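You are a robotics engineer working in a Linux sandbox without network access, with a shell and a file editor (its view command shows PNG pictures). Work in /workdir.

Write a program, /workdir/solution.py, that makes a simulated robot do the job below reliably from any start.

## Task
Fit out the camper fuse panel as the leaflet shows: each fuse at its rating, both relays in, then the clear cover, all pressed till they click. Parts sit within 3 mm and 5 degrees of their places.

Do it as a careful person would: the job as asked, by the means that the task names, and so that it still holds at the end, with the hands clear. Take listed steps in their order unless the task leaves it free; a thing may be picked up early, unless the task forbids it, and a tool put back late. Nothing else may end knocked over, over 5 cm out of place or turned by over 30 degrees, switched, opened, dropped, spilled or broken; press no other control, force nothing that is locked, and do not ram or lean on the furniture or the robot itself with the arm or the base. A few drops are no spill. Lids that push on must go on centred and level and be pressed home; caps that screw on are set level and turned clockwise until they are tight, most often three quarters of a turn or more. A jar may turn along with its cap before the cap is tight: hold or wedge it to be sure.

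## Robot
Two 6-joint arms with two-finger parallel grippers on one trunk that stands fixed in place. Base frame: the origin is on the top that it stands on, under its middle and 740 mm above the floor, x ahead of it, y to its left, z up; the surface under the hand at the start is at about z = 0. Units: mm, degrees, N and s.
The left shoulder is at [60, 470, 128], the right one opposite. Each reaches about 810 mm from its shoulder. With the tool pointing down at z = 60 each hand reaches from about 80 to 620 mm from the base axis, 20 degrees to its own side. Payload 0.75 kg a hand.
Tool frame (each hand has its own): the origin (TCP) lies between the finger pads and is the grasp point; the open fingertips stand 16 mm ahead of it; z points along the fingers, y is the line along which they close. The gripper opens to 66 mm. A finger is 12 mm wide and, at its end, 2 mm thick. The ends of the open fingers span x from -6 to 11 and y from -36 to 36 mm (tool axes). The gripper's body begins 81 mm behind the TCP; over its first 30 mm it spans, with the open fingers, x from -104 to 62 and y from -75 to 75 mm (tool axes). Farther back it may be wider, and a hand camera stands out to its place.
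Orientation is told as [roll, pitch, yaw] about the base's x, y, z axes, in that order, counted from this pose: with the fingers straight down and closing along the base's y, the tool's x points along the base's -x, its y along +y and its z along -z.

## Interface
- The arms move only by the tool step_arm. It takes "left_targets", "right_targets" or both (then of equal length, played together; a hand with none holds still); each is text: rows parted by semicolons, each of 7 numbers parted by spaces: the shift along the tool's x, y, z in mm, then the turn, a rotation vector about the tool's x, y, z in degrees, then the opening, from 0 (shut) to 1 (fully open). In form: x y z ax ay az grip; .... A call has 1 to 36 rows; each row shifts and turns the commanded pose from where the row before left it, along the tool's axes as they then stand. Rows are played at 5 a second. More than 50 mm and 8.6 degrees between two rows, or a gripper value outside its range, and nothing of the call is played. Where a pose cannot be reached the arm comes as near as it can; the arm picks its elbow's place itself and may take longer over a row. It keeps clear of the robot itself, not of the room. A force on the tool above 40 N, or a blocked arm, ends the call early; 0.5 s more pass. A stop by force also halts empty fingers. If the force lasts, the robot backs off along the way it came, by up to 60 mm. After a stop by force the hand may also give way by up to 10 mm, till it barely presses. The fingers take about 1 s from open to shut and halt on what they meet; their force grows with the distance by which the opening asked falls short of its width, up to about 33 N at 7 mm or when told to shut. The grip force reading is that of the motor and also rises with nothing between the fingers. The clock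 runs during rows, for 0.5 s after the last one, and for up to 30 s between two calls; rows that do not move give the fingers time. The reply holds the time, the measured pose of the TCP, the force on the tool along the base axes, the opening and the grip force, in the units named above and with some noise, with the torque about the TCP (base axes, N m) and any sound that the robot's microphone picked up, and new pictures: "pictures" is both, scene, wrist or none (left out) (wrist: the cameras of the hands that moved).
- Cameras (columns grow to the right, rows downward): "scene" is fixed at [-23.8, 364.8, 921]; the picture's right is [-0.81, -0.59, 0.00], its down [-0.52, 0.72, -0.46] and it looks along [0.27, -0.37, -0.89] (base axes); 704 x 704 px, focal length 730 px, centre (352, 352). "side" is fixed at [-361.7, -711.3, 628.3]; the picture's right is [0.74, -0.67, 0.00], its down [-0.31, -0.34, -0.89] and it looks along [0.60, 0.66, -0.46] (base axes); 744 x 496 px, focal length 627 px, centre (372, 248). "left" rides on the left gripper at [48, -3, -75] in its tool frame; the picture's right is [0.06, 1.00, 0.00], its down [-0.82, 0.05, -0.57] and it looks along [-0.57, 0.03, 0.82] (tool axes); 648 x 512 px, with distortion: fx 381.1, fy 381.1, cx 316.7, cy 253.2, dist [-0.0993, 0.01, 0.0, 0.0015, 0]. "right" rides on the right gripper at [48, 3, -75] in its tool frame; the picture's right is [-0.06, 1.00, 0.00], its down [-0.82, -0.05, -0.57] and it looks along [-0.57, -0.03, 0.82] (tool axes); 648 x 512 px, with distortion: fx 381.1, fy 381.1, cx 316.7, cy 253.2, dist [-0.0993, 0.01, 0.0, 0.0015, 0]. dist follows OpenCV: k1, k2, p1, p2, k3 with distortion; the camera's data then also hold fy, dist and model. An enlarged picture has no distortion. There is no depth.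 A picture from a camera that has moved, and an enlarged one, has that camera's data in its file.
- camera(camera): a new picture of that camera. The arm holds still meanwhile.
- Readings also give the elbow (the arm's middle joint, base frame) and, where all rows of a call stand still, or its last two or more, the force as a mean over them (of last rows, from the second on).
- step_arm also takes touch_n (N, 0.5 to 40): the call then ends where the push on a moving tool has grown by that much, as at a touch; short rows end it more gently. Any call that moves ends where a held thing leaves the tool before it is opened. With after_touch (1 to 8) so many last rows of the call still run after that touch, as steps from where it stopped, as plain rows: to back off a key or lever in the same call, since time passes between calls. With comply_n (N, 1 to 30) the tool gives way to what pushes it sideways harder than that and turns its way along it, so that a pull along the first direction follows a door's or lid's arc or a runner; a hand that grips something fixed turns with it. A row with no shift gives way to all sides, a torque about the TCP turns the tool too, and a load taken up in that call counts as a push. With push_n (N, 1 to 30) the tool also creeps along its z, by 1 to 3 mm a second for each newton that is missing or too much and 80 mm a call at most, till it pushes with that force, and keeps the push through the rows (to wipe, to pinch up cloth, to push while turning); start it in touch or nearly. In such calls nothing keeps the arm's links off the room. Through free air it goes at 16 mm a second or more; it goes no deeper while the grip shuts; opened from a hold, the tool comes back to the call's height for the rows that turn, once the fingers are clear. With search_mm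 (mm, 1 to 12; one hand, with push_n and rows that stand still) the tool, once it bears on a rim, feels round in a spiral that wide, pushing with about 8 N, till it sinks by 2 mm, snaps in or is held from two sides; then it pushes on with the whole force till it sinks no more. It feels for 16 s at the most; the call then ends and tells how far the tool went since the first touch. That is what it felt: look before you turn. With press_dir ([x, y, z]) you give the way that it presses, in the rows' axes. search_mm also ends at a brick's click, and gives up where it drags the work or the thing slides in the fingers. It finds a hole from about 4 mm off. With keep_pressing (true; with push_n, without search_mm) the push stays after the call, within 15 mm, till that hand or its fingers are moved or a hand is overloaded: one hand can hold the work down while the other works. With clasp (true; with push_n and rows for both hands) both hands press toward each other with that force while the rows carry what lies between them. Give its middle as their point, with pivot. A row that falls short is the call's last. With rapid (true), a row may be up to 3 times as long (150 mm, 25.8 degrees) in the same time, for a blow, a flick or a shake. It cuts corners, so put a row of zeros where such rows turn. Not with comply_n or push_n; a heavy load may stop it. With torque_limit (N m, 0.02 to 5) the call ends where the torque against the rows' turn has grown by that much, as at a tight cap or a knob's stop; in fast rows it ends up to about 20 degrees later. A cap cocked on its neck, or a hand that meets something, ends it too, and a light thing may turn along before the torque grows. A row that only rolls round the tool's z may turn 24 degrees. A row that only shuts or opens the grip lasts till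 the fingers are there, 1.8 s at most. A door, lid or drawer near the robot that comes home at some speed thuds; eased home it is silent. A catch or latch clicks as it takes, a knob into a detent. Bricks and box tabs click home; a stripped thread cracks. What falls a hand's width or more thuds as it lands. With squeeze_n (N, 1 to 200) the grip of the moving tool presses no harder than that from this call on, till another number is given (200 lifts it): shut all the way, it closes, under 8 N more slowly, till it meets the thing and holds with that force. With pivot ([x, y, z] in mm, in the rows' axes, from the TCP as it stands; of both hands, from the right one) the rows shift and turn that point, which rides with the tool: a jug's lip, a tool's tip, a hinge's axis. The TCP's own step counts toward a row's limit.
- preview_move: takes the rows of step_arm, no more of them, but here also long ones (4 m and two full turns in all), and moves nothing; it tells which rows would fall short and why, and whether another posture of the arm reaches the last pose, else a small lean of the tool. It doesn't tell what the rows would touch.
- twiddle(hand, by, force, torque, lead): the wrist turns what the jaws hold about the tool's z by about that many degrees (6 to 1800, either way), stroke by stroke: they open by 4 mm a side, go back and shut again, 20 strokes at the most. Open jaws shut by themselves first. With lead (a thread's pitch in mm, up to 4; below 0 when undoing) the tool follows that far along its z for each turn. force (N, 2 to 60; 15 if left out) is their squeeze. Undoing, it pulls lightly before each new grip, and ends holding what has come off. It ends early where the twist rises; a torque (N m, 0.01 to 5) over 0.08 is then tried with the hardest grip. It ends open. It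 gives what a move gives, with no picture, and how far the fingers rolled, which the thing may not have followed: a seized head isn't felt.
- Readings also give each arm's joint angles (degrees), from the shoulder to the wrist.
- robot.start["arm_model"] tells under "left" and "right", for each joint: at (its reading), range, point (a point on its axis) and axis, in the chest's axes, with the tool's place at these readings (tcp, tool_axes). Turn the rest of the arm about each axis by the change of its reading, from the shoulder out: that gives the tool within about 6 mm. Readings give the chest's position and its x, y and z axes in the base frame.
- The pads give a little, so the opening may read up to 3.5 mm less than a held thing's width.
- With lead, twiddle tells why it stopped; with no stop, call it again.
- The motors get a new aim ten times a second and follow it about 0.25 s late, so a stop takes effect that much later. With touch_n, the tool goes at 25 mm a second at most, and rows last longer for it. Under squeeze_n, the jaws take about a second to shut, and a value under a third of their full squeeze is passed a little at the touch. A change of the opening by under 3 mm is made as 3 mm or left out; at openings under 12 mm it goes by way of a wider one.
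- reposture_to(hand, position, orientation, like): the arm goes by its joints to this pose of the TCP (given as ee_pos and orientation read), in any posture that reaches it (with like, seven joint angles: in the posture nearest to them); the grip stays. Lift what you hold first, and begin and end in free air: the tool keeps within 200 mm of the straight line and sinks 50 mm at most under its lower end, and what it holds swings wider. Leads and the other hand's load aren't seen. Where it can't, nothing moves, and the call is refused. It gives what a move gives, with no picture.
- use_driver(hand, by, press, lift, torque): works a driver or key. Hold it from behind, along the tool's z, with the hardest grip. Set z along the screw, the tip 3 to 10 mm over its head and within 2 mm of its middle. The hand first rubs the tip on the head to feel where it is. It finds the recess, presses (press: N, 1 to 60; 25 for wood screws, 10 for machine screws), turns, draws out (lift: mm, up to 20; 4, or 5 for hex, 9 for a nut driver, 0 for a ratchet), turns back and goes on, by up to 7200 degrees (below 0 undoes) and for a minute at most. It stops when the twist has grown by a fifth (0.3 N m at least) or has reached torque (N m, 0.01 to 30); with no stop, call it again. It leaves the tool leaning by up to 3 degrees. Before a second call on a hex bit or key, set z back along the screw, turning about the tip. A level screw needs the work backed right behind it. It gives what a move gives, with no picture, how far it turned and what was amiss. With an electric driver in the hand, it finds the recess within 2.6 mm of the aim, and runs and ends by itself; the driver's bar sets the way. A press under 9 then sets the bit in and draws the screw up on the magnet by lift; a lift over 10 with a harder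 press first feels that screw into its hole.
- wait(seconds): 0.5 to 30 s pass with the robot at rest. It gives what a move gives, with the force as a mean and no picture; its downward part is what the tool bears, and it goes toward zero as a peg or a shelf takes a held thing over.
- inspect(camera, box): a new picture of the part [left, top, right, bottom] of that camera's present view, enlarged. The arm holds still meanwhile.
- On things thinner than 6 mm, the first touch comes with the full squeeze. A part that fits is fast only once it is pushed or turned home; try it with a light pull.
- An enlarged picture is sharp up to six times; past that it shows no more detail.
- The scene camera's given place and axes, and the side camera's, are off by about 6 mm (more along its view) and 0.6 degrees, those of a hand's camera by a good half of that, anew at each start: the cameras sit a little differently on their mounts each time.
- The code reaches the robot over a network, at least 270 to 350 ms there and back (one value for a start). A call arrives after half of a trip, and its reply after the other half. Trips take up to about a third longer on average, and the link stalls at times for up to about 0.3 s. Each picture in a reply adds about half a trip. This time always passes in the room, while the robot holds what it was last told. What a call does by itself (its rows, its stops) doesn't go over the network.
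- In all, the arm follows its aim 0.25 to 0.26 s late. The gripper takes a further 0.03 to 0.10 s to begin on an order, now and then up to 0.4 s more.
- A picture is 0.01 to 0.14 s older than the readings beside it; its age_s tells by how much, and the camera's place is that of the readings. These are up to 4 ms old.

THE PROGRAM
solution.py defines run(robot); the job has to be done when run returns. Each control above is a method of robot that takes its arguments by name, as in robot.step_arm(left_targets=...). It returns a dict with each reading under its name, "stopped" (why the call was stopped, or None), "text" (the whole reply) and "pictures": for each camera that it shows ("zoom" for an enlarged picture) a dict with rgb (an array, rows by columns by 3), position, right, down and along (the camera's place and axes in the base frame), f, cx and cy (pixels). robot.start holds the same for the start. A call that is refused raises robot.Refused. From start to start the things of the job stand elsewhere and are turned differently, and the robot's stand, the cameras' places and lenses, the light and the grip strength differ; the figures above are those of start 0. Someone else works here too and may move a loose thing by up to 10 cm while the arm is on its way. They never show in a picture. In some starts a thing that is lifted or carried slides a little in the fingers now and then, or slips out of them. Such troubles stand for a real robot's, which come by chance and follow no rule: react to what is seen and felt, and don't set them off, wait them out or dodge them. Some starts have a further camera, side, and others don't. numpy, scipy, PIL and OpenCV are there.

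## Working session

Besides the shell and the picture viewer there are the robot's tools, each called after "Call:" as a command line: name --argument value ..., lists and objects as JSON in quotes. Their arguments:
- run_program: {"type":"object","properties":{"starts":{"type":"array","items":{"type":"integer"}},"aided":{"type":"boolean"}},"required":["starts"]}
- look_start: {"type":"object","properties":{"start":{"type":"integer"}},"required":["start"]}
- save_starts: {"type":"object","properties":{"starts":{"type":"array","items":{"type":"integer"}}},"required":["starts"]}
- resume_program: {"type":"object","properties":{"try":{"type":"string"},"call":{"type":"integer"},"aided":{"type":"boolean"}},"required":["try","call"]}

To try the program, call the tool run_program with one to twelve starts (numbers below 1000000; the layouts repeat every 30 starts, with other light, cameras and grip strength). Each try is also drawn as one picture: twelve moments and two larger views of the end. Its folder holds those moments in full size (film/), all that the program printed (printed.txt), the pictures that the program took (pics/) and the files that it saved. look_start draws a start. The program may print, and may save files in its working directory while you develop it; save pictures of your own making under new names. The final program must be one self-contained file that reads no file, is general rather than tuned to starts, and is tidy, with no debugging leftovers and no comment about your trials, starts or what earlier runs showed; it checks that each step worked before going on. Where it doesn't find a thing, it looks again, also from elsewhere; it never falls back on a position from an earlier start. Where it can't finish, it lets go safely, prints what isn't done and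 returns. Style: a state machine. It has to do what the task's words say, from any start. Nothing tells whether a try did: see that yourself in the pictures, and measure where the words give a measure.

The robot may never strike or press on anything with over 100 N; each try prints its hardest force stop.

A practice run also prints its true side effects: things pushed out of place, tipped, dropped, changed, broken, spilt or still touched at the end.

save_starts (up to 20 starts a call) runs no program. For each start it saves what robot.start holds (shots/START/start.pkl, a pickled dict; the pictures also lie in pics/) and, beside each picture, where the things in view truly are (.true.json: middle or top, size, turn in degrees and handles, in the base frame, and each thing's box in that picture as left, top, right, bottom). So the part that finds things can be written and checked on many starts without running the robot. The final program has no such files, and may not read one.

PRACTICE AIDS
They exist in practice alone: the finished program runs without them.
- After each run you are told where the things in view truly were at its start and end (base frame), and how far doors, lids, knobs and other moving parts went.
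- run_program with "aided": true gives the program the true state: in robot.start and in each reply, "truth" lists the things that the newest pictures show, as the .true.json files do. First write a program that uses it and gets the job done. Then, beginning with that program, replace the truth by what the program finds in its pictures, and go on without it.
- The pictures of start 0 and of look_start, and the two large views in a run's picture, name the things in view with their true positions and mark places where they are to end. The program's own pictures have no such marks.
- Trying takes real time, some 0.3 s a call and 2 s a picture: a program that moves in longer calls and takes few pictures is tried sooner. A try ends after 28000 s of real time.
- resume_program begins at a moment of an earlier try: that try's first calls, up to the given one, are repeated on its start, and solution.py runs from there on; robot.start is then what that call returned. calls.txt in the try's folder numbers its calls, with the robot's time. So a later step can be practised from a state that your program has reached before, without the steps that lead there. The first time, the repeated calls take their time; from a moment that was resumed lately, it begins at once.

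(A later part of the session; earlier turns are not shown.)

```bash
cd /workdir; cat src/a_geom.py src/b_view.py src/c_panel.py
```

```text
import collections
import copy
import functools
import itertools

import cv2
import numpy as np
from scipy.ndimage import binary_fill_holes
from scipy.optimize import least_squares
from scipy.spatial.transform import Rotation

# ---------------------------------------------------------------------------
# Poses: 4 x 4 matrices, in mm and degrees
# ---------------------------------------------------------------------------
inv = np.linalg.inv
norm = np.linalg.norm
TOOL_DOWN = np.diag([-1.0, 1.0, -1.0])
UP = np.array([0.0, 0.0, 1.0])


def rot(vector):
    return Rotation.from_rotvec(np.radians(vector)).as_matrix()


def rotvec(matrix):
    return np.degrees(Rotation.from_matrix(matrix[:3, :3]).as_rotvec())


def frame(turn=(0, 0, 0), shift=(0, 0, 0)):
    """The pose with this turn (a rotation vector or a matrix) and this shift."""
    pose = np.eye(4)
    pose[:3, :3] = turn if np.ndim(turn) == 2 else rot(turn)
    pose[:3, 3] = shift
    return pose


def shift(x=0.0, y=0.0, z=0.0):
    return frame(np.eye(3), (x, y, z))


def flat(x, y, yaw, z=0.0):
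    """The pose of something that stands level."""
    return frame((0, 0, yaw), (x, y, z))


def twist(pose):
    """Rotation vector and shift of a pose, as six numbers."""
    return np.r_[rotvec(pose), pose[:3, 3]]


def untwist(six):
    return frame(six[:3], six[3:6])


def apply(pose, points):
    return np.asarray(points, float) @ pose[:3, :3].T + pose[:3, 3]


def yaw_of(pose):
    return np.degrees(np.arctan2(pose[1, 0], pose[0, 0]))


def wrap(angle, period=360.0):
    return (angle + period / 2) % period - period / 2


def alike(a, b, distance, angle):
    return norm((a - b)[:3, 3]) < distance and norm(rotvec(inv(a) @ b)) < angle


def between(a, b, share):
    return a @ untwist(twist(inv(a) @ b) * share)


# ---------------------------------------------------------------------------
# Pictures, and fitting the edges of a known shape to them
# ---------------------------------------------------------------------------
class View:
    """One picture with its lens; `pose` is where its camera is believed to be."""

    def __init__(self, picture):
        self.rgb = picture["rgb"].astype(np.float32)
        self.grey = self.rgb.mean(axis=2)
        self.size = np.array(self.grey.shape[::-1])
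        self.focal = np.array([picture["f"], picture.get("fy", picture["f"])], float)
        self.centre = np.array([picture["cx"], picture["cy"]], float) - 0.5
        self.dist = np.array(picture.get("dist", np.zeros(5)), float)
        axes = np.c_[picture["right"], picture["down"], picture["along"]]
        self.told = frame(Rotation.from_matrix(axes).as_matrix(), picture["position"])
        self.pose = self.told
        self.hidden = np.zeros(self.grey.shape, np.uint8)

    def project(self, points):
        """Pixels of points that are given in the camera's axes."""
        xy = points[..., :2] / np.maximum(points[..., 2:], 1.0)
        if self.dist.any():
            k1, k2, p1, p2, k3 = self.dist
            x, y = xy[..., 0], xy[..., 1]
            r2 = np.minimum(x * x + y * y, 2.0)
            gain = 1 + r2 * (k1 + r2 * (k2 + r2 * k3))
            xy = np.stack([x * gain + 2 * p1 * x * y + p2 * (r2 + 2 * x * x),
                           y * gain + 2 * p2 * x * y + p1 * (r2 + 2 * y * y)], -1)
        return xy * self.focal + self.centre

    def pixels(self, pose, points):
        """Pixels of the points of a thing with this pose in the room."""
        return self.project(apply(inv(self.pose) @ pose, points))

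    def rays(self, pixels):
        pixels = (np.asarray(pixels, float) - self.centre) / self.focal
        xy = cv2.undistortPoints(pixels.reshape(-1, 1, 2), np.eye(3), self.dist)[:, 0]
        return np.c_[xy, np.ones(len(xy))]

    def ground(self, pixels, z):
        """Where the rays through these pixels meet the level z."""
        rays = self.rays(pixels) @ self.pose[:3, :3].T
        eye = self.pose[:3, 3]
        return eye + rays * ((z - eye[2]) / np.minimum(rays[:, 2:], -0.05))

    def shows(self, pixels, margin=2):
        inside = ((pixels >= margin) & (pixels <= self.size - 1 - margin)).all(-1)
        at = np.clip(np.rint(pixels), 0, self.size - 1).astype(int)
        return inside & (self.hidden[at[..., 1], at[..., 0]] == 0)

    def hide(self, pose, points, margin=0):
        """Marks the hull of these points as something that blocks the view."""
        points = apply(inv(self.pose) @ pose, points)
        shares = np.linspace(0, 0.5, 9)[:, None, None, None]
        points = (points + shares * (points[:, None] - points)).reshape(-1, 3)
        points = points[(points[:, 2] > 5) & (norm(points[:, :2], axis=1) < 1.9 * points[:, 2])]
        if len(points) > 2:
            outline = cv2.convexHull(np.rint(self.project(points)).astype(np.int32))
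            cv2.fillConvexPoly(self.hidden, outline, 1)
            cv2.polylines(self.hidden, [outline], True, 1, int(2 * margin) + 1)

    def without(self, pose, points):
        """A copy in which a thing is hidden, if its pose is known."""
        view = copy.copy(self)
        view.hidden = self.hidden.copy()
        if pose is not None:
            view.hide(pose, points, 3)
        return view

    def plan(self, image, pose, xs, ys, z):
        """The level z of a thing as seen from straight above, and what of it is shown."""
        x, y = np.meshgrid(xs, ys, indexing="ij")
        pixels = self.pixels(pose, np.stack([x, y, np.full_like(x, z)], -1))
        return sample(image, pixels), self.shows(pixels)


def sample(image, pixels):
    pixels = np.asarray(pixels, np.float32)
    grid = pixels if pixels.ndim == 3 else pixels.reshape(-1, 1, 2)
    values = cv2.remap(image, grid, None, cv2.INTER_LINEAR, borderMode=cv2.BORDER_REPLICATE)
    return values.reshape(pixels.shape[:-1] + image.shape[2:])


def blur(image, sigma):
    return cv2.GaussianBlur(image, (0, 0), sigma)


def corners(low, high):
    return np.array(list(itertools.product(*zip(low, high))), float)


def peak_offset(before, at, after):
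    """Where the parabola through three samples peaks, from the middle one."""
    return np.clip(0.5 * (before - after) / np.minimum(before - 2 * at + after, -1e-9), -0.5, 0.5)


def outline_points(polygon, spacing, trim=1.0):
    """Points along a closed polygon, and the direction of the side at each."""
    points, directions = [], []
    for a, b in zip(polygon, np.roll(polygon, -1, axis=0)):
        length = norm(b - a)
        steps = np.linspace(trim, length - trim, max(2, int(length / spacing)))
        points.append(a + np.outer(steps, (b - a) / length))
        directions.append(np.tile((b - a) / length, (len(steps), 1)))
    return np.vstack(points), np.vstack(directions)


def cross_profiles(view, image, pose, points, directions, reach, middle=None):
    """The picture's values across the model's edges; the normals point away from `middle`."""
    pixels = view.pixels(pose, points)
    along = view.pixels(pose, points + 0.1 * directions) - pixels
    along /= np.maximum(norm(along, axis=1, keepdims=True), 1e-9)
    normals = along[:, ::-1] * [1, -1]
    if middle is not None:
        normals *= np.sign(((pixels - view.pixels(pose, middle)) * normals).sum(1))[:, None]
    grid = pixels[:, None] + np.arange(-reach, reach + 1)[:, None] * normals[:, None]
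    values = sum(sample(image, grid + side * along[:, None]) for side in (-1.5, 0, 1.5)) / 3
    return pixels, normals, values, view.shows(grid)


def best_steps(strength, shown, least):
    """Offset of the strongest step in each profile (near ones preferred), and if it counts."""
    count = strength.shape[1]
    offsets = np.arange(count) - (count - 1) / 2
    usable = shown[:, :-2] & shown[:, 2:]
    best = (strength * usable * (1 - 0.4 * (offsets / offsets[-1]) ** 2)).argmax(1)
    at = np.clip(best, 1, count - 2)
    row = np.arange(len(at))
    good = (best == at) & (strength[row, at] > least) & usable[row, at - 1] & usable[row, at + 1]
    return offsets[at] + peak_offset(*(strength[row, at + k] for k in (-1, 0, 1))), good


def solve_pose(view, pose, points, targets, normals, prior, sigma, noise, weights=1.0):
    """Moves a pose till its points lie on the targets along the normals, held by a prior."""
    sigma = np.asarray(sigma, float)
    for _ in range(4):
        def misfit(six):
            return ((view.pixels(pose @ untwist(six), points) - targets) * normals).sum(1) / noise
        error = misfit(np.zeros(6))
        slope = np.stack([(misfit(step) - error) / 1e-3 for step in 1e-3 * np.eye(6)], 1)
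        trust = weights / (1 + (error / 2) ** 2)
        firmness = slope.T @ (slope * trust[:, None]) + np.diag(sigma ** -2)
        pull = slope.T @ (trust * error) + twist(inv(prior) @ pose) / sigma ** 2
        pose = pose @ untwist(-np.linalg.solve(firmness, pull))
    error = ((view.pixels(pose, points) - targets) * normals).sum(1)
    return pose, error, firmness


# ---------------------------------------------------------------------------
# The panel. Its axes: x to the terminals, y toward the first fuse, z up from the bench
# ---------------------------------------------------------------------------
DECK_Z = 29.0
LABEL_Z = 21.0
FUSE_Y = [103.0, 72.0, 41.0, 10.0, -21.0]
RELAY_Y = [-60.0, -100.0]
LABEL = np.array([(x, y, LABEL_Z) for x, y in
                  ((-40.6, -125.1), (-25.5, -125.1), (-25.5, 125.1), (-40.6, 125.1))])
SLOT_SIZES = [(10.7, 3.8), (9.1, 3.8), (3.8, 9.1)]
RELAY_PINS = [(1.0, 8.4, 1), (1.0, -8.4, 1), (-7.8, 0.0, 1), (9.0, 0.0, 2)]
SLOTS = [(x, y, 0) for y in FUSE_Y for x in (-8.35, 8.35)]
SLOTS += [(x, y + dy, kind) for y in RELAY_Y for x, dy, kind in RELAY_PINS]
BLOOM = 0.25  # pixels by which white spreads into black
SLOT_POINTS = np.array([(x, y, DECK_Z) for x, y, _ in SLOTS])


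def slot_template(size, scale, softness):
    """The light rim of a slot, as seen from above."""
    x, y = (np.arange(-n, n + 1) / scale for n in ((np.array(size) / 2 + 1.3) * scale).astype(int))

    def fill(inset):
        return np.outer(*(np.clip((s / 2 - inset - abs(v)) * scale + 0.5, 0, 1)
                          for s, v in zip(size, (x, y))))
    return blur((fill(0) - fill(0.85)).astype(np.float32), softness * scale)


def find_slots(view, pose, reach, scale):
    """Each slot's match with its rim, over a square of this reach round its expected place."""
    steps = int(reach * scale)
    mm_per_pixel = norm((inv(view.pose) @ pose)[:3, 3]) / view.focal[0]
    templates = [slot_template(size, scale, max(0.3, 0.8 * mm_per_pixel)) for size in SLOT_SIZES]
    maps = []
    for x, y, kind in SLOTS:
        template = templates[kind]
        xs, ys = (np.arange(-n, n + 1) / scale for n in np.array(template.shape) // 2 + steps)
        patch, shown = view.plan(view.grey, pose, x + xs, y + ys, DECK_Z)
        match = cv2.matchTemplate(patch, template, cv2.TM_CCOEFF_NORMED)
        contrast = cv2.matchTemplate(patch, template - template.mean(), cv2.TM_CCORR)
        contrast /= template.var() * template.size
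        lost = cv2.matchTemplate((~shown).astype(np.float32), np.ones_like(template), cv2.TM_CCORR)
        maps.append(np.where((lost < 0.5) & (contrast > 25), match, 0))
    return np.array(maps)


def track_panel(view, guess, reach=12.0, sigma=(4, 4, 4, 15, 15, 15)):
    """The panel's pose from a guess within `reach`; with it the slots seen and the firmness."""
    maps = np.maximum(find_slots(view, guess, reach, 2) - 0.3, 0)
    votes = sum(cv2.dilate(m, np.ones((5, 5))) + 0.2 * m for m in maps)
    best = np.array(np.unravel_index(votes.argmax(), votes.shape))
    pose = guess @ shift(*((best - votes.shape[0] // 2) / 2))
    edge_points, edge_directions = outline_points(LABEL, 5.0, 2.0)
    pixels_per_mm = view.focal[0] / norm((inv(view.pose) @ pose)[:3, 3])
    for span, scale, least in ((3.5, 3, 0.55), (1.5, 5, 0.65), (0.8, 6, 0.7)):
        seen, targets = [], []
        for i, match in enumerate(find_slots(view, pose, span, scale)):
            r, c = np.array(np.unravel_index(match[1:-1, 1:-1].argmax(),
                                             np.array(match.shape) - 2)) + 1
            if match[r, c] > least and match[r - 1:r + 2, c - 1:c + 2].min() > 0:
                offset = np.array([r + peak_offset(*match[r - 1:r + 2, c]),
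                                   c + peak_offset(*match[r, c - 1:c + 2])]) - len(match) // 2
                seen.append(i)
                targets.append(view.pixels(pose, SLOT_POINTS[i] + np.r_[offset / scale, 0]))
        pixels, normals, values, shown = cross_profiles(
            view, view.grey, pose, edge_points, edge_directions,
            int(max(4, 0.8 * span * pixels_per_mm)), LABEL.mean(0))
        offsets, good = best_steps(values[:, :-2] - values[:, 2:], shown, 35)
        if len(seen) < 2 or good.sum() < 8:
            return None
        points = np.vstack([np.repeat(SLOT_POINTS[seen], 2, axis=0), edge_points[good]])
        targets = np.vstack([np.repeat(targets, 2, axis=0),
                             (pixels + (offsets[:, None] - BLOOM) * normals)[good]])
        normals = np.vstack([np.tile(np.eye(2), (len(seen), 1)), normals[good]])
        weights = np.r_[np.ones(2 * len(seen)), np.full(good.sum(), 0.3)]
        pose, error, firmness = solve_pose(view, pose, points, targets, normals, guess, sigma,
                                           0.25 * span, weights)
    if np.median(abs(error)) > 0.5 or np.median(abs(error[:2 * len(seen)])) > 0.6:
        return None
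    return pose, seen, firmness


def panel_guesses(view, count=3):
    """Likely poses of the panel anywhere on the bench, by its white strip on a black body."""
    cell = 2.0
    light = np.log(blur(view.rgb.min(axis=2), 0.7) + 15)
    x, y = np.meshgrid(np.arange(-44, 27, cell), np.arange(-134, 135, cell), indexing="ij")
    strip = (x > LABEL[0, 0]) & (x < LABEL[1, 0]) & (abs(y) < LABEL[2, 1])
    template = blur(strip.astype(np.float32), 0.7)
    xs, ys = np.arange(-260, 261, cell), np.arange(-460, 461, cell)
    found = []
    for yaw in range(-60, 61, 2):
        grid = flat(330, -50, yaw)
        image, shown = view.plan(light, grid, xs, ys, LABEL_Z)
        image[~shown] = np.median(light)
        match = cv2.matchTemplate(image, template, cv2.TM_CCOEFF_NORMED)
        contrast = cv2.matchTemplate(image, template - template.mean(), cv2.TM_CCORR)
        match *= np.clip(contrast / (template.var() * template.size), 0, 1)
        r, c = np.unravel_index(match.argmax(), match.shape)
        found.append((match[r, c], grid @ shift(xs[r] - x[0, 0], ys[c] - y[0, 0])))
    found.sort(key=lambda item: -item[0])
    return [pose for score, pose in found[:count] if score > 0.35]
```

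```bash
cd /workdir; cat src/d_shape.py src/e_colour.py src/f_parts.py
```

```text
# ---------------------------------------------------------------------------
# Parts as sets of rounded boxes, and fitting them to pictures
# ---------------------------------------------------------------------------
CUBE_TURNS = [frame(turn) for turn in Rotation.create_group("O").as_matrix().round()]


def surface_points(low, high, spacing):
    axes = [np.linspace(a, b, int((b - a) / spacing) + 2) for a, b in zip(low, high)]
    points = np.array(list(itertools.product(*axes)))
    return points[((points == low) | (points == high)).any(axis=1)]


def box_edges(low, high, radius, eye, spacing, creases):
    """Points on a rounded box's outline as seen from `eye`, and their edges' directions.

    With `creases`, the edges between two faces in view count too.
    """
    low, high = np.add(low, radius), np.subtract(high, radius)
    points, directions = [], []
    for axis in range(3):
        i, j = (axis + 1) % 3, (axis + 2) % 3
        for si, sj in itertools.product((-1, 1), repeat=2):
            corner, outward = np.zeros((2, 3))
            corner[i], corner[j] = (low, high)[si > 0][i], (low, high)[sj > 0][j]
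            outward[i], outward[j] = si, sj
            faces = ((eye - corner) * outward > 0).sum()
            if faces == 1:
                across = np.cross(np.eye(3)[axis], eye - corner)
                outward = across * np.sign(across @ outward)
            elif not (faces and creases):
                continue
            count = max(1, int((high[axis] - low[axis]) / spacing))
            steps = low[axis] + (high[axis] - low[axis]) * (np.arange(count) + 0.5) / count
            points.append(corner + radius * outward / norm(outward) + np.outer(steps, np.eye(3)[axis]))
            directions.append(np.tile(np.eye(3)[axis], (count, 1)))
    return np.vstack(points), np.vstack(directions)


def crosses_box(points, eye, low, high):
    """Whether the lines of sight through the points pass through a box."""
    rays = points - eye
    rays[abs(rays) < 1e-9] = 1e-9
    ends = np.sort([(np.array(low) - eye) / rays, (np.array(high) - eye) / rays], axis=0)
    return ends[0].max(axis=1) < ends[1].min(axis=1)


class Shape:
    """A body of rounded boxes with its origin under its middle, and the pins below it."""

    def __init__(self, boxes, pins=(), mark=None):
        self.boxes, self.pins, self.mark = boxes, pins, mark
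        self.points = np.vstack([corners(low, high) for low, high, _ in boxes])
        self.low, self.high = self.points.min(axis=0), self.points.max(axis=0)
        self.middle, self.size = (self.low + self.high) / 2, self.high - self.low
        self.pin_length = max([-low[2] for low, _ in pins], default=0.0)
        self.all_points = np.vstack([self.points] + [corners(*pin) for pin in pins])
        self.travel = self.pin_length or DECK_Z - LABEL_Z
        self.hull = np.vstack([self.all_points, surface_points(self.low, self.high, 30)])
        self.twins = [np.eye(4)] if mark is not None else [np.eye(4), flat(0, 0, 180)]

    def centre(self, pose):
        return apply(pose, self.middle)

    def placed(self, turn, centre):
        """The pose with this turn that has the body's middle at `centre`."""
        return frame(turn[:3, :3], centre) @ shift(*-self.middle)

    def foot(self, pose):
        """The height of the body's lowest point."""
        return apply(pose, self.points)[:, 2].min()

    def look_alikes(self):
        """The turns about its middle that leave the body's outline about the same."""
        return [turn for turn in CUBE_TURNS
                if abs(abs(turn[:3, :3]) @ self.size - self.size).max() < 4]

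    def edges(self, view, pose, spacing, creases=False):
        """Points on the edges in view, the edges' directions, and their boxes' middles."""
        eye = (inv(pose) @ view.pose)[:3, 3]
        found = []
        for box in self.boxes:
            points, directions = box_edges(*box, eye, spacing, creases)
            free = np.ones(len(points), bool)
            for other in self.boxes:
                if other is not box:
                    free &= ~crosses_box(points, eye, other[0], other[1])
            middle = np.tile(np.add(box[0], box[1]) / 2, (len(points), 1))
            found.append(np.hstack([points, directions, middle])[free])
        if creases and self.mark is not None and eye[2] > self.high[2] + 10:
            points, directions = outline_points(self.mark, spacing)
            found.append(np.hstack([points, directions, np.tile(self.mark.mean(0), (len(points), 1))]))
        return np.split(np.vstack(found), 3, axis=1)


def stencil(size, polygons):
    """An image in which the convex hulls of these sets of pixels are filled."""
    image = np.zeros(size[::-1], np.uint8)
    for pixels in polygons:
        hull = cv2.convexHull(np.rint(np.clip(pixels, -2e3, 2e3) * 8).astype(np.int32))
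        cv2.fillConvexPoly(image, hull, 1, cv2.LINE_8, 3)
    return image


def disc(radius):
    return cv2.getStructuringElement(cv2.MORPH_ELLIPSE, (2 * int(radius) + 1,) * 2)


def ramp(values, zero, one):
    return np.clip((values - zero) / (one - zero), 0, 1)


class Finder:
    """Finds a shape in an image that is made from a view. Reaches are in mm."""

    creases = False
    reaches = (2.5, 1.5, 0.8, 0.5, 0.4)

    def __init__(self, view, image, shape):
        self.view, self.image, self.shape = view, image, shape

    def match(self, poses, reach):
        """The best of these poses, each slid across the line of sight, and its score up to 1."""
        view, shape = self.view, self.shape
        centre = shape.centre(poses[0])
        grain = 1.5 if shape.size.max() < 50 else 0.6
        zoom = grain * apply(inv(view.pose), centre)[2] / view.focal[0]
        origin = view.pixels(np.eye(4), centre)
        extent = max(abs(view.pixels(pose, shape.points) - origin).max() for pose in poses)
        half, slack = int(min(extent * zoom, 250)) + 5, int(reach * grain)
        steps = np.arange(-half - slack, half + slack + 1) / zoom
        grid = origin + np.stack(np.meshgrid(steps, steps), -1)
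        evidence = self.evidence(sample(blur(self.image, 0.4 / zoom), grid), view.shows(grid))
        best = (-np.inf, None, None, 1)
        for pose in poses:
            scores, full = self.scores(evidence, pose, 2 * half + 1, lambda points: (
                view.pixels(pose, points) - origin) * zoom + half)
            at = np.unravel_index(scores.argmax(), scores.shape)
            if scores[at] > best[0]:
                best = (scores[at], pose, at, full)
        score, pose, (r, c), full = best
        pixel = view.pixels(pose, shape.middle) + (np.array([c, r]) - slack) / zoom
        depth = apply(inv(view.pose) @ pose, shape.middle)[2]
        return shape.placed(pose, apply(view.pose, view.rays(pixel)[0] * depth)), score / full

    def fit(self, pose, sigma, reaches=None):
        """Fits a pose, turning it about the middle; also gives the share of the edges found."""
        view, shape = self.view, self.shape
        prior = pose = pose @ shift(*shape.middle)
        back = shift(*-shape.middle)
        pixels_per_mm = view.focal[0] / norm((inv(view.pose) @ pose)[:3, 3])
        for reach in reaches or self.reaches:
            reach = max(3, int(reach * pixels_per_mm))
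            points, directions, middles = shape.edges(view, pose @ back, 1.0, self.creases)
            pixels, normals, values, shown = cross_profiles(view, self.image, pose @ back, points,
                                                            directions, reach, middles)
            offsets, good = best_steps(self.strength(values[:, :-2] - values[:, 2:]), shown, 0.12)
            if good.sum() < 12:
                return prior @ back, 0.0
            pose, error, _ = solve_pose(view, pose, points[good] - shape.middle,
                                        (pixels + offsets[:, None] * normals)[good], normals[good],
                                        prior, sigma, 0.12 * reach)
        close = abs(error) < max(1.0, 0.2 * pixels_per_mm)
        return pose @ back, close.sum() / max(shown[:, reach].sum(), 0.5 * len(points))


class AreaFinder(Finder):
    """For an image in which the shape is light and all else is dark."""

    def strength(self, steps):
        return steps

    def evidence(self, patch, shown):
        return ((2 * patch - 1) * shown).astype(np.float32)

    def scores(self, evidence, pose, size, project):
        inside = stencil((size, size), [project(self.shape.points)])
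        around = cv2.dilate(inside, disc(4)) - inside
        filled = cv2.matchTemplate(evidence, inside.astype(np.float32), cv2.TM_CCORR)
        spilt = cv2.matchTemplate(np.maximum(evidence, 0), around.astype(np.float32), cv2.TM_CCORR)
        return filled - 0.5 * spilt, inside.sum()


class EdgeFinder(Finder):
    """For a shape whose faces may be lighter or darker than what lies beside them."""

    creases = True
    reaches = (1.2, 0.8, 0.5, 0.4)
    HEADINGS = np.arange(12) * np.pi / 12

    def __init__(self, view, shape, pose):
        softness = max(0.8, 0.2 * view.focal[0] / norm(shape.centre(pose) - view.pose[:3, 3]))
        self.gain = np.hypot(softness, 1.2)
        super().__init__(view, self.gain * np.log(blur(view.rgb, softness) + 12), shape)

    def strength(self, steps):
        return norm(steps, axis=2)

    def evidence(self, patch, shown):
        """For each heading, how clearly an edge runs that way."""
        down, right = np.gradient(blur(patch, 0.7) / self.gain, axis=(0, 1))
        slopes = np.array([norm(down * np.cos(a) - right * np.sin(a), axis=2) for a in self.HEADINGS])
        return np.sqrt(ramp(slopes - np.roll(slopes, 6, axis=0), 0.01, 0.12)) * shown

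    def scores(self, evidence, pose, size, project):
        points, directions, _ = self.shape.edges(self.view, pose, self.shape.size.max() / 16, True)
        pixels = project(points)
        x, y = (project(points + directions) - pixels).T
        headings = np.rint(np.arctan2(y, x) / self.HEADINGS[1]).astype(int) % 12
        span = evidence.shape[1] - size + 1
        places = np.clip(np.rint(pixels), 0, size - 1).astype(int)
        return sum(evidence[h, r:r + span, c:c + span] for h, (c, r) in zip(headings, places)), len(points)

# ---------------------------------------------------------------------------
# Colours, with the bench's wood as the reference
# ---------------------------------------------------------------------------
WOOD = np.array([1.0, 0.85, 0.65])
# The cameras' tone curve makes hue and saturation depend on brightness; these
# tables give them at the brightnesses in LEVELS.
LEVELS = [40, 70, 120, 200, 250]
WOOD_SATURATION = [0.45, 0.43, 0.40, 0.34, 0.27]
VIVID_SATURATION = [0.86, 0.79, 0.68, 0.60, 0.48]
HUE_RANGES = {"red": (-20, [7, 8, 10, 12, 13]), "orange": ([7, 8, 10, 12, 13], [22, 25, 29, 35, 40]),
              "yellow": ([31, 32, 34, 38, 42], 75), "green": (80, 165), "blue": (200, 250),
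              "purple": (255, 320), "brown": (15, [28.5, 28.5, 28.7, 30.5, 31.5]),
              "wood": ([28.5, 28.5, 28.7, 30.5, 31.5], 42)}


def bench_colour(views):
    """The commonest colour of the bench in one camera's pictures, red taken as 1."""
    seen = []
    for view in views:
        image, shown = view.plan(view.rgb, np.eye(4), np.arange(100, 480, 4.0),
                                 np.arange(-500, 350, 4.0), 0.0)
        seen.append(image[shown & (image[..., 0] > 70) & (image.max(axis=2) < 250)])
    seen = np.vstack(seen)
    tints = np.log((seen[:, 1:] + 1) / seen[:, :1])
    tint = np.median(tints, axis=0)
    for reach in (0.2, 0.1, 0.06):
        tint = np.median(tints[norm(tints - tint, axis=1) < reach], axis=0)
    return np.r_[1.0, np.exp(tint)]


def tones(view):
    """Hue, saturation and brightness of a picture after white balance."""
    balanced = blur(view.rgb, 0.7) * (WOOD / view.bench).astype(np.float32)
    hue, saturation, value = cv2.split(cv2.cvtColor(balanced, cv2.COLOR_RGB2HSV))
    return wrap(hue - 150) + 150, saturation * value / (value + 4), value


def likeness(view, colour):
    """How much each pixel looks like this colour, from 0 to 1."""
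    hue, saturation, value = tones(view)

    def limit(table):
        return np.interp(value, LEVELS, np.broadcast_to(table, len(LEVELS)))

    paleness = 1 - saturation / limit(WOOD_SATURATION)
    if colour == "grey":
        like = ramp(paleness, 0.15, 0.55) * ramp(value, 35, 75)
    elif colour == "clear":
        like = ramp(paleness, 0.05, 0.45) * ramp(value, 50, 80)
    elif colour == "white":
        like = ramp(paleness, 0.2, 0.45) * ramp(value, 55, 90)
    elif colour == "brass":
        like = ramp(paleness, -0.2, -0.5) * ramp(np.minimum(hue - 20, 62 - hue), 0, 4) * ramp(value, 15, 35)
    else:
        low, high = map(limit, HUE_RANGES[colour])
        like = ramp(np.minimum(hue - low, high - hue), -1.5, 1.5) * ramp(saturation * value, 8, 20)
        vivid = ramp(saturation - limit(VIVID_SATURATION), -0.08, 0.08)
        if colour in ("brown", "wood"):
            like *= ramp(paleness, 0.4, 0.2) * (1 - vivid)
        else:
            like *= vivid if colour in ("orange", "yellow") else ramp(saturation, 0.3, 0.5)
    return like.astype(np.float32)

# ---------------------------------------------------------------------------
# The things on the bench
# ---------------------------------------------------------------------------
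FUSE = Shape([((-14, -3.72, 0), (14, 3.72, 20), 0.5), ((-14.5, -4.45, 18.8), (14.5, 4.45, 21.4), 1.0)],
             [((x - 4, -0.4, -12.7), (x + 4, 0.4, 0)) for x in (-8.35, 8.35)])
RELAY = Shape([((-14, -14, 0), (14, 14, 25), 1.6)],
              [((x - a, y - b, -11), (x + a, y + b, 0)) for x, y, kind in RELAY_PINS
               for a, b in [(3.15, 0.4) if kind == 1 else (0.4, 3.15)]],
              mark=np.array([(0.45, -5.9, 25), (0.45, 5.9, 25), (9.5, 0, 25)]))
COVER = Shape([((-23.2, -126.2, 0), (23.2, 126.2, 40), 1.0)])
HOLDER_Z = 20.0
FUSE_HOLDER = Shape([((-30, -125, 0), (30, 125, HOLDER_Z), 0.0)])
RELAY_HOLDER = Shape([((-30, -65, 0), (30, 65, HOLDER_Z), 0.0)])
# The leaflet stands as a tent; its origin is the middle of its front foot.
LEAFLET_POINTS = np.array([(x, y, z) for y in (-212, 212) for x, z in ((0, 0), (193, 0), (133, 265))])
LEAFLET_SLOPE = frame((0, 26.6, 0))
PANEL_BOXES = [((-42, -131, 0), (28, 131, LABEL_Z)), ((-20, -123, 0), (20, 123, DECK_Z)),
               ((28, -30, 0), (42, 112, 15)), ((-13, -152, 0), (13, 152, 8))]


class Part:
    """Something to be fitted; `seat` is its pose in the panel's axes when it is home."""

    def __init__(self, name, colour, shape, seat):
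        self.name, self.colour, self.shape, self.seat = name, colour, shape, seat
        self.pose = None
        self.rough = True
        self.fitted = False
        self.other_places = []
        self.rests = []
        self.misses = []


def parts_in_order():
    """The leaflet's steps: 30, 50, 20, 60 and 40 A along the row, the relays, the cover."""
    ratings = [(30, "green"), (50, "red"), (20, "yellow"), (60, "blue"), (40, "orange")]
    fuses = [Part(f"{amps} A fuse", colour, FUSE, shift(0, y, DECK_Z))
             for (amps, colour), y in zip(ratings, FUSE_Y)]
    relays = [Part(f"{nth} relay", "grey", RELAY, shift(0, y, DECK_Z))
              for nth, y in zip(("first", "second"), RELAY_Y)]
    return fuses + relays + [Part("cover", "clear", COVER, shift(z=LABEL_Z))]
```

```bash
cd /workdir; cat src/g_find.py src/h_kin.py
```

```text
# ---------------------------------------------------------------------------
# Finding things: roughly on a map of the bench, then closely in one picture
# ---------------------------------------------------------------------------
CELL = 2.5
FIXED = 1e-3
MAP_X, MAP_Y = np.arange(-20, 690, CELL), np.arange(-740, 480, CELL)


def bench_map(views, colour, z):
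    """For each cell of the level z, the evidence for a colour: from -1 to 1, and 0 if unseen."""
    total = count = 0.0
    for view in views:
        like, shown = view.plan(likeness(view, colour), np.eye(4), MAP_X, MAP_Y, z)
        steepness = view.pose[2, 3] / np.hypot(view.pose[2, 3], np.hypot(
            MAP_X[:, None] - view.pose[0, 3], MAP_Y - view.pose[1, 3]))
        weight = shown * (steepness > 0.45) * steepness ** 2
        total, count = total + weight * (2 * like - 1), count + weight
    return (total / np.maximum(count, 0.15)).astype(np.float32)


def spot_area(evidence, low, high, yaws, rim=8.0):
    """The level pose at which a rectangle is best filled and its rim clear, and how well."""
    steps = np.arange(-int((max(norm(low), norm(high)) + rim) / CELL), 1) * CELL
    grid = np.stack(np.meshgrid(*[np.r_[steps, -steps[-2::-1]]] * 2, indexing="ij"), -1)
    best = (-1.0, None)
    for yaw in yaws:
        local = grid @ turn_z(yaw)[:2, :2]
        beyond = np.maximum(low - local, local - high).max(axis=2)
        inside = ramp(beyond, CELL / 2, -CELL / 2).astype(np.float32)
        template = 2 * inside - (beyond < rim)
        score = cv2.filter2D(evidence, -1, template, borderType=cv2.BORDER_CONSTANT)
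        r, c = np.unravel_index(score.argmax(), score.shape)
        if score[r, c] / abs(template).sum() > best[0]:
            best = (score[r, c] / abs(template).sum(), flat(MAP_X[r], MAP_Y[c], yaw))
    return best


def spot_patches(views, colour, radius, z):
    """Places of lone patches of a colour, the clearest first, each with its score."""
    found = []
    core, outer = (disc(r / CELL).astype(np.float32) for r in (radius, radius + 26))
    gap = disc((radius + 18) / CELL)
    outer -= np.pad(gap, (len(outer) - len(gap)) // 2)
    for view in views:
        like = np.maximum(bench_map([view], colour, z), 0)
        like = cv2.morphologyEx(like, cv2.MORPH_CLOSE, disc(2))
        score = cv2.filter2D(like, -1, core / core.sum()) - cv2.filter2D(like, -1, outer / outer.sum())
        score = blur(score, 1.5)
        for r, c in np.argwhere((score == cv2.dilate(score, gap)) & (score > 0.12)):
            place = np.array([MAP_X[r], MAP_Y[c], z])
            sight = view.pose[:3, 3] - place
            found.append((score[r, c] * (sight[2] / norm(sight)) ** 2, place))
    places = []
    for score, place in sorted(found, key=lambda item: -item[0]):
        if all(norm(place - other) > 28 for _, other in places):
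            places.append((score, place))
    return places


def colour_finder(view, colour, shape, pose):
    """Goes by a part's colour, less its faint glow on other things, lettering and glare filled in."""
    like = likeness(view, colour)
    if shape is FUSE and (like > 0.9).any():
        _, saturation, value = tones(view)
        chroma = saturation * value
        usual = np.percentile(chroma[like > 0.9], 80)
        like *= ramp(chroma, 0.18 * usual, 0.5 * usual)
    pixels_per_mm = view.focal[0] / norm(shape.centre(pose) - view.pose[:3, 3])
    like = cv2.morphologyEx(like, cv2.MORPH_CLOSE, disc(5 if shape is COVER else 1 + 1.2 * pixels_per_mm))
    if shape is FUSE:
        filled = binary_fill_holes(like > 0.7)
        holes = cv2.dilate((filled & (like <= 0.7)).astype(np.uint8), disc(2))
        like = np.maximum(like, holes * cv2.erode(filled.astype(np.uint8), disc(1)))
    return AreaFinder(view, like, shape)


def close_finder(view, colour, shape, pose):
    return EdgeFinder(view, shape, pose) if shape is RELAY else colour_finder(view, colour, shape, pose)


def mark_darkness(view, shape, pose):
    """How much darker the place of the mark is than the top face as a whole, up to 1."""
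    middle = shape.mark.mean(axis=0)
    mark = np.vstack([middle + spread * (shape.mark - middle) for spread in (0.15, 0.35, 0.55, -0.25)])
    face = np.array([(x, y, middle[2]) for x in range(-10, 11, 4) for y in range(-10, 11, 4)])
    dark, light = (sample(view.grey, view.pixels(pose, points)) for points in (mark, face))
    return 1 - np.median(dark) / (np.percentile(light, 60) + 1)


def keyed(view, shape, pose):
    """The pose turned about its axis so that the mark is in place, if that can be seen."""
    sight = (inv(pose) @ view.pose)[:3, 3] - shape.high * UP
    if (shape.mark is None or sight[2] < 0.17 * norm(sight)
            or not view.shows(view.pixels(pose, shape.high * UP))):
        return pose
    poses = [pose @ flat(0, 0, yaw) for yaw in (0, 90, 180, 270)]
    darkness = np.array([mark_darkness(view, shape, guess) for guess in poses])
    second, first = np.sort(darkness)[-2:]
    return poses[darkness.argmax()] if first > max(second, 0) + 0.35 else pose


def metal_evidence(view, colour, shape, body):
    """For each pixel, whether it shows a pin: from -1 to 1, and 0 behind a finger."""
    if shape is RELAY:
        green = blur(view.rgb[..., 1], 0.7)
        ring = cv2.dilate(body, np.ones((9, 9)), iterations=int(np.sqrt(body.sum()) / 10) + 1) > body
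        usual = np.percentile(green[ring], 70) if ring.any() else 255
        metal = np.maximum(likeness(view, "brass"), ramp(green, usual + 15, usual + 35)
                           * ramp(green, 180, 210) * (body == 0))
    else:
        metal = 1 - sum(likeness(view, name) for name in ("wood", "brown", colour))
    return (2 * metal - 1) * (view.hidden == 0)


def right_way_up(view, colour, shape, pose, margin=0.0):
    """Of the poses with the same outline, the one that the pins and the mark agree with.

    With a margin (mm squared), the given pose stands unless another is better by that much.
    """
    body = stencil(view.size, [view.pixels(pose, shape.points)])
    evidence = metal_evidence(view, colour, shape, body)
    pixels_per_mm = view.focal[0] / norm(shape.centre(pose) - view.pose[:3, 3])

    def agreement(guess):
        eye = (inv(guess) @ view.pose)[:3, 3]
        pins = stencil(view.size, [view.pixels(guess, corners(*pin)) for pin in shape.pins])
        score = evidence[(pins > 0) & ((body == 0) | (eye[2] < 0))].sum()
        if guess[2, 2] > 0.9:
            score = max(score, 0.0)
        if shape.mark is not None and eye[2] > shape.high[2]:
            mark = stencil(view.size, [view.pixels(guess, shape.mark)]) > 0
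            darkness = ramp(mark_darkness(view, shape, guess), 0.15, 0.45)
            score += 3 * (2 * darkness * (evidence[mark] < 0) - 1).sum()
        return score / pixels_per_mm ** 2

    guesses = [shape.placed(pose @ turn, shape.centre(pose)) for turn in shape.look_alikes()]
    best = max((guess for guess in guesses if shape is RELAY or guess[2, 2] > -0.7), key=agreement)
    return pose if margin and agreement(best) < max(agreement(pose) + margin, 10) else best


def freedom(pose, axis, turn_about, turn_across, shift_along, shift_across):
    """How far a fit may move a pose about and along each of its own axes, given one axis."""
    along = abs(np.asarray(axis, float) @ pose[:3, :3]) > 0.7
    return np.r_[np.where(along, turn_about, turn_across), np.where(along, shift_along, shift_across)]


def level(shape, pose):
    """The nearest pose in which the body rests on one of its faces."""
    up = pose[2, :3]
    face = pose[:3, :3] @ (np.sign(up) * (abs(up) == abs(up).max()))
    axis = np.cross(face, (0, 0, 1))
    turn = rot(axis / max(norm(axis), 1e-9) * np.degrees(np.arccos(min(face[2], 1.0))))
    return shape.placed(turn @ pose[:3, :3], shape.centre(pose))


def at_height(view, shape, pose, foot):
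    """The pose slid along the line of sight till the body's foot is at this height."""
    sight = shape.centre(pose) - view.pose[:3, 3]
    return shift(*(sight * (foot - shape.foot(pose)) / sight[2])) @ pose


def find_part(view, colour, shape, centre, reach, support):
    """A resting part's pose from a picture of its place, and how well it fits.

    `support` gives the height of what lies under a point.
    """
    rests = [np.eye(4), frame((90, 0, 0))] + [frame((0, 90, 0))] * (shape is FUSE)
    turns = [[flat(0, 0, yaw) @ rest for yaw in range(0, 180, 6)] for rest in rests]
    pose = shape.placed(np.eye(4), centre)
    pose, fill = colour_finder(view, colour, shape, pose).match(
        [shape.placed(turn, centre) for turn in turns[0][::2] + turns[1][::2]], reach)
    if fill < 0.1:
        return pose, 0.0
    finder = close_finder(view, colour, shape, pose)
    guesses = []
    for group, foot in itertools.product(turns, (0, shape.pin_length, HOLDER_Z, DECK_Z, DECK_Z + 6)):
        poses = [at_height(view, shape, shape.placed(turn, shape.centre(pose)), foot) for turn in group]
        guess, fill = finder.match(poses, 10)
        ground = support(shape.centre(guess))
        if foot == ground or (group is turns[0] and (0 < foot - ground <= shape.pin_length
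                                                     or (foot, ground) == (HOLDER_Z, 0))):
            guesses.append((fill, foot, guess))
    found = []
    for fill, foot, guess in sorted(guesses, key=lambda item: -item[0])[:3]:
        guess, _ = finder.fit(guess, freedom(guess, UP, 8, FIXED, 1, 8), finder.reaches[:2] * 2)
        guess = at_height(view, shape, right_way_up(view, colour, shape, guess), foot)
        guess, quality = finder.fit(guess, freedom(guess, UP, 5, FIXED, 0.3, 5))
        found.append(((fill + quality) / 2, quality, at_height(view, shape, guess, foot)))
    score, quality, pose = max(found, key=lambda item: item[0], default=(0.0, 0.0, pose))
    if quality < 0.5:
        leaning, ground = pose, support(shape.centre(pose))
        for reaches in ((4, 3, 2.5, 1.5), (1.5, 0.8, 0.5, 0.4)):
            leaning = at_height(view, shape, leaning, np.clip(shape.foot(leaning), ground, ground + 9))
            leaning, other = finder.fit(leaning, (12, 12, 12, 1, 1, 1), reaches)
        if other > max(0.65, quality + 0.3) and abs(leaning[2, :3]).max() < 0.99:
            return keyed(view, shape, leaning), other
    return keyed(view, shape, pose), score


def find_cover(view, guess, reach):
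    """The pose of the cover where it stands on the bench, and how well it fits."""
    finder = colour_finder(view, "clear", COVER, guess)
    pose = finder.match([guess @ flat(0, 0, yaw) for yaw in range(-20, 21, 2)], reach)[0]
    for stage in (1, 2):
        pose = at_height(view, COVER, pose, 0.0)
        if stage == 2:
            pose = finder.match([pose @ shift(y=y) for y in sorted(range(-100, 101, 5), key=abs)], 2)[0]
        pose, quality = finder.fit(pose, freedom(pose, UP, 5, FIXED, 1, 8), (7, 4, 2.5, 1.5, 1))
    inside = (stencil(view.size, [view.pixels(pose, COVER.points)]) > 0) & (view.hidden == 0)
    fill = 2 * finder.image[inside].sum() / (inside.sum() + 1) - 1
    return at_height(view, COVER, pose, 0.0), (quality + fill) / 2


def rechecked(view, colour, shape, pose):
    """A relay's pose turned over or round, if this picture plainly shows it so."""
    return keyed(view, shape, right_way_up(view, colour, shape, pose, 60)) if shape is RELAY else pose


def find_again(view, colour, shape, pose):
    """A part's pose from the hand that is about to take it; None if it isn't there."""
    if shape is COVER:
        pose, quality = find_cover(view, pose, 12)
        return pose if quality > 0.35 else None
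    finder = close_finder(view, colour, shape, pose)
    best, least = None, 0.85
    for yaw in (0, -5, 5, -10, 10):
        match, fill = finder.match([shape.placed(flat(0, 0, yaw) @ pose, shape.centre(pose))], 12)
        guess, quality = finder.fit(match, freedom(match, UP, 4, FIXED, 2, 4))
        if quality < 0.8 and abs(guess[2, 3] - match[2, 3]) > 3:
            guess, quality = finder.fit(match, freedom(match, UP, 4, FIXED, FIXED, 4))
        if fill + quality > least:
            best, least = guess, fill + quality + 0.03
    return None if best is None else rechecked(view, colour, shape, best)


def centred(shape, hold):
    """A part's pose in the tool's axes once the fingers have squared and centred it."""
    axis = hold[:3, abs(hold[1, :3]).argmax()]
    turn = rot(np.degrees(np.cross(axis, (0, np.sign(axis[1]), 0)))) @ hold[:3, :3]
    return shape.placed(turn, shape.centre(hold) * [1, 0, 1])


def find_held(view, colour, shape, hold):
    """A held part's pose in the tool's axes, from where it was before; None if it isn't seen."""
    pose, closing = view.tool @ hold, view.tool[:3, 1]
    whole = copy.copy(view)
    whole.hidden = np.zeros_like(view.hidden)
    finder = close_finder(whole, colour, shape, pose)
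    sigma = freedom(pose, closing, 6, 0.6, 0.7, 4)
    best, quality = finder.fit(finder.match([pose], 3)[0] if shape is RELAY else pose, sigma)
    if quality < 0.7:
        poses = [shape.placed(frame(angle * closing) @ pose, shape.centre(pose) + near * view.pose[:3, 2])
                 for near in (0, -5, 5, 10) for angle in (0, -8, 8, -16, 16, -26, 26, -38, 38)]
        other = finder.fit(finder.match(poses, 12)[0], sigma, [1.6 * r for r in finder.reaches[:2]])[0]
        other, better = finder.fit(other, sigma)
        if better > quality + 0.12:
            best, quality = other, better
    found = inv(view.tool) @ rechecked(view, colour, shape, best)
    if shape is COVER:  # its ends are seen too poorly to tell of a shift along it
        found = found @ shift(y=(apply(inv(found), PAD) - apply(inv(hold), PAD))[1])
    return found if quality > 0.35 else None

# ---------------------------------------------------------------------------
# The arm's geometry
# ---------------------------------------------------------------------------
def turn_y(angle):
    c, s = np.cos(np.radians(angle)), np.sin(np.radians(angle))
    return np.array([[c, 0, s], [0, 1, 0], [-s, 0, c]])


def turn_z(angle):
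    c, s = np.cos(np.radians(angle)), np.sin(np.radians(angle))
    return np.array([[c, -s, 0], [s, c, 0], [0, 0, 1]])


class Linkage:
    """Six joints: waist, shoulder, elbow, and a wrist whose three axes meet."""

    def __init__(self, model, chest):
        moving = [i for i, (low, high) in enumerate(model["range"]) if high > low]
        self.moving = moving
        self.limits = np.array(model["range"])[moving]
        points = np.array(model["point"])[moving] + chest
        self.sense = np.sign(model["axis"][0][2])
        self.shoulder = points[1]
        self.upper, self.fore = norm(points[2] - points[1]), norm(points[4] - points[2])
        self.hand = norm(model["tcp"] + np.array(chest) - points[4])
        rise = np.degrees(np.arccos((points[2] - points[1])[2] / self.upper))
        waist = np.radians(self.sense * model["at"][0])
        ahead = (points[2] - points[1])[:2] @ [np.cos(waist), np.sin(waist)]
        self.crook = np.copysign(rise, ahead) - model["at"][1]

    def chain(self, q):
        """The tool's pose, and each joint's place and axis."""
        waist = turn_z(self.sense * q[0])
        fore = waist @ turn_y(q[1] + q[2])
        rolled = fore @ turn_z(self.sense * q[3])
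        tool = rolled @ turn_y(q[4]) @ turn_z(self.sense * q[5])
        elbow = self.shoulder + (waist @ turn_y(q[1] + self.crook))[:, 2] * self.upper
        wrist = elbow + fore[:, 2] * self.fore
        places = np.array([self.shoulder, self.shoulder, elbow, wrist, wrist, wrist])
        axes = np.array([self.sense * waist[:, 2], waist[:, 1], waist[:, 1],
                         self.sense * fore[:, 2], rolled[:, 1], self.sense * tool[:, 2]])
        return frame(tool, wrist + tool[:, 2] * self.hand), places, axes

    def pose(self, q):
        return self.chain(q)[0]

    def joints(self, pose, margin=0.0, longest=None, strict=True):
        """The joint angles for a tool pose, elbow up; None where it is out of reach."""
        x, y, z = pose[:3, 3] - pose[:3, 2] * self.hand - self.shoulder
        span = np.sqrt(x * x + y * y + z * z)
        if strict and not 150 < span < (longest or 598.0):
            return None
        waist = np.degrees(np.arctan2(y, x))
        lean = np.degrees(np.arctan2(np.hypot(x, y), z))
        a, b = self.upper, self.fore
        span = min(span, a + b - 3 if longest is None else longest)
        upper = lean - np.degrees(np.arccos((a * a + span * span - b * b) / (2 * a * span)))
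        fore = lean + np.degrees(np.arccos((b * b + span * span - a * a) / (2 * b * span)))
        rest = (turn_z(waist) @ turn_y(fore)).T @ pose[:3, :3]
        roll, pitch, spin = np.degrees([np.arctan2(rest[1, 2], rest[0, 2]),
                                        np.arccos(np.clip(rest[2, 2], -1, 1)),
                                        np.arctan2(rest[2, 1], -rest[2, 0])])
        q = np.array([self.sense * waist, upper - self.crook, fore - upper + self.crook,
                      self.sense * roll, pitch, self.sense * spin])
        within = (q > self.limits[:, 0] + margin).all() and (q < self.limits[:, 1] - margin).all()
        return q if within or not strict else None


def read_pose(reply, side):
    turn = Rotation.from_euler("xyz", reply[side + "_orientation"], degrees=True).as_matrix()
    return frame(turn @ TOOL_DOWN, reply[side + "_ee_pos"])


def tool_pose(point, yaw, tilt=0.0):
    """The tool pointing down at this yaw; a tilt above 0 lowers the hand camera's side."""
    return frame(turn_z(yaw) @ TOOL_DOWN @ turn_y(-tilt), point)
```

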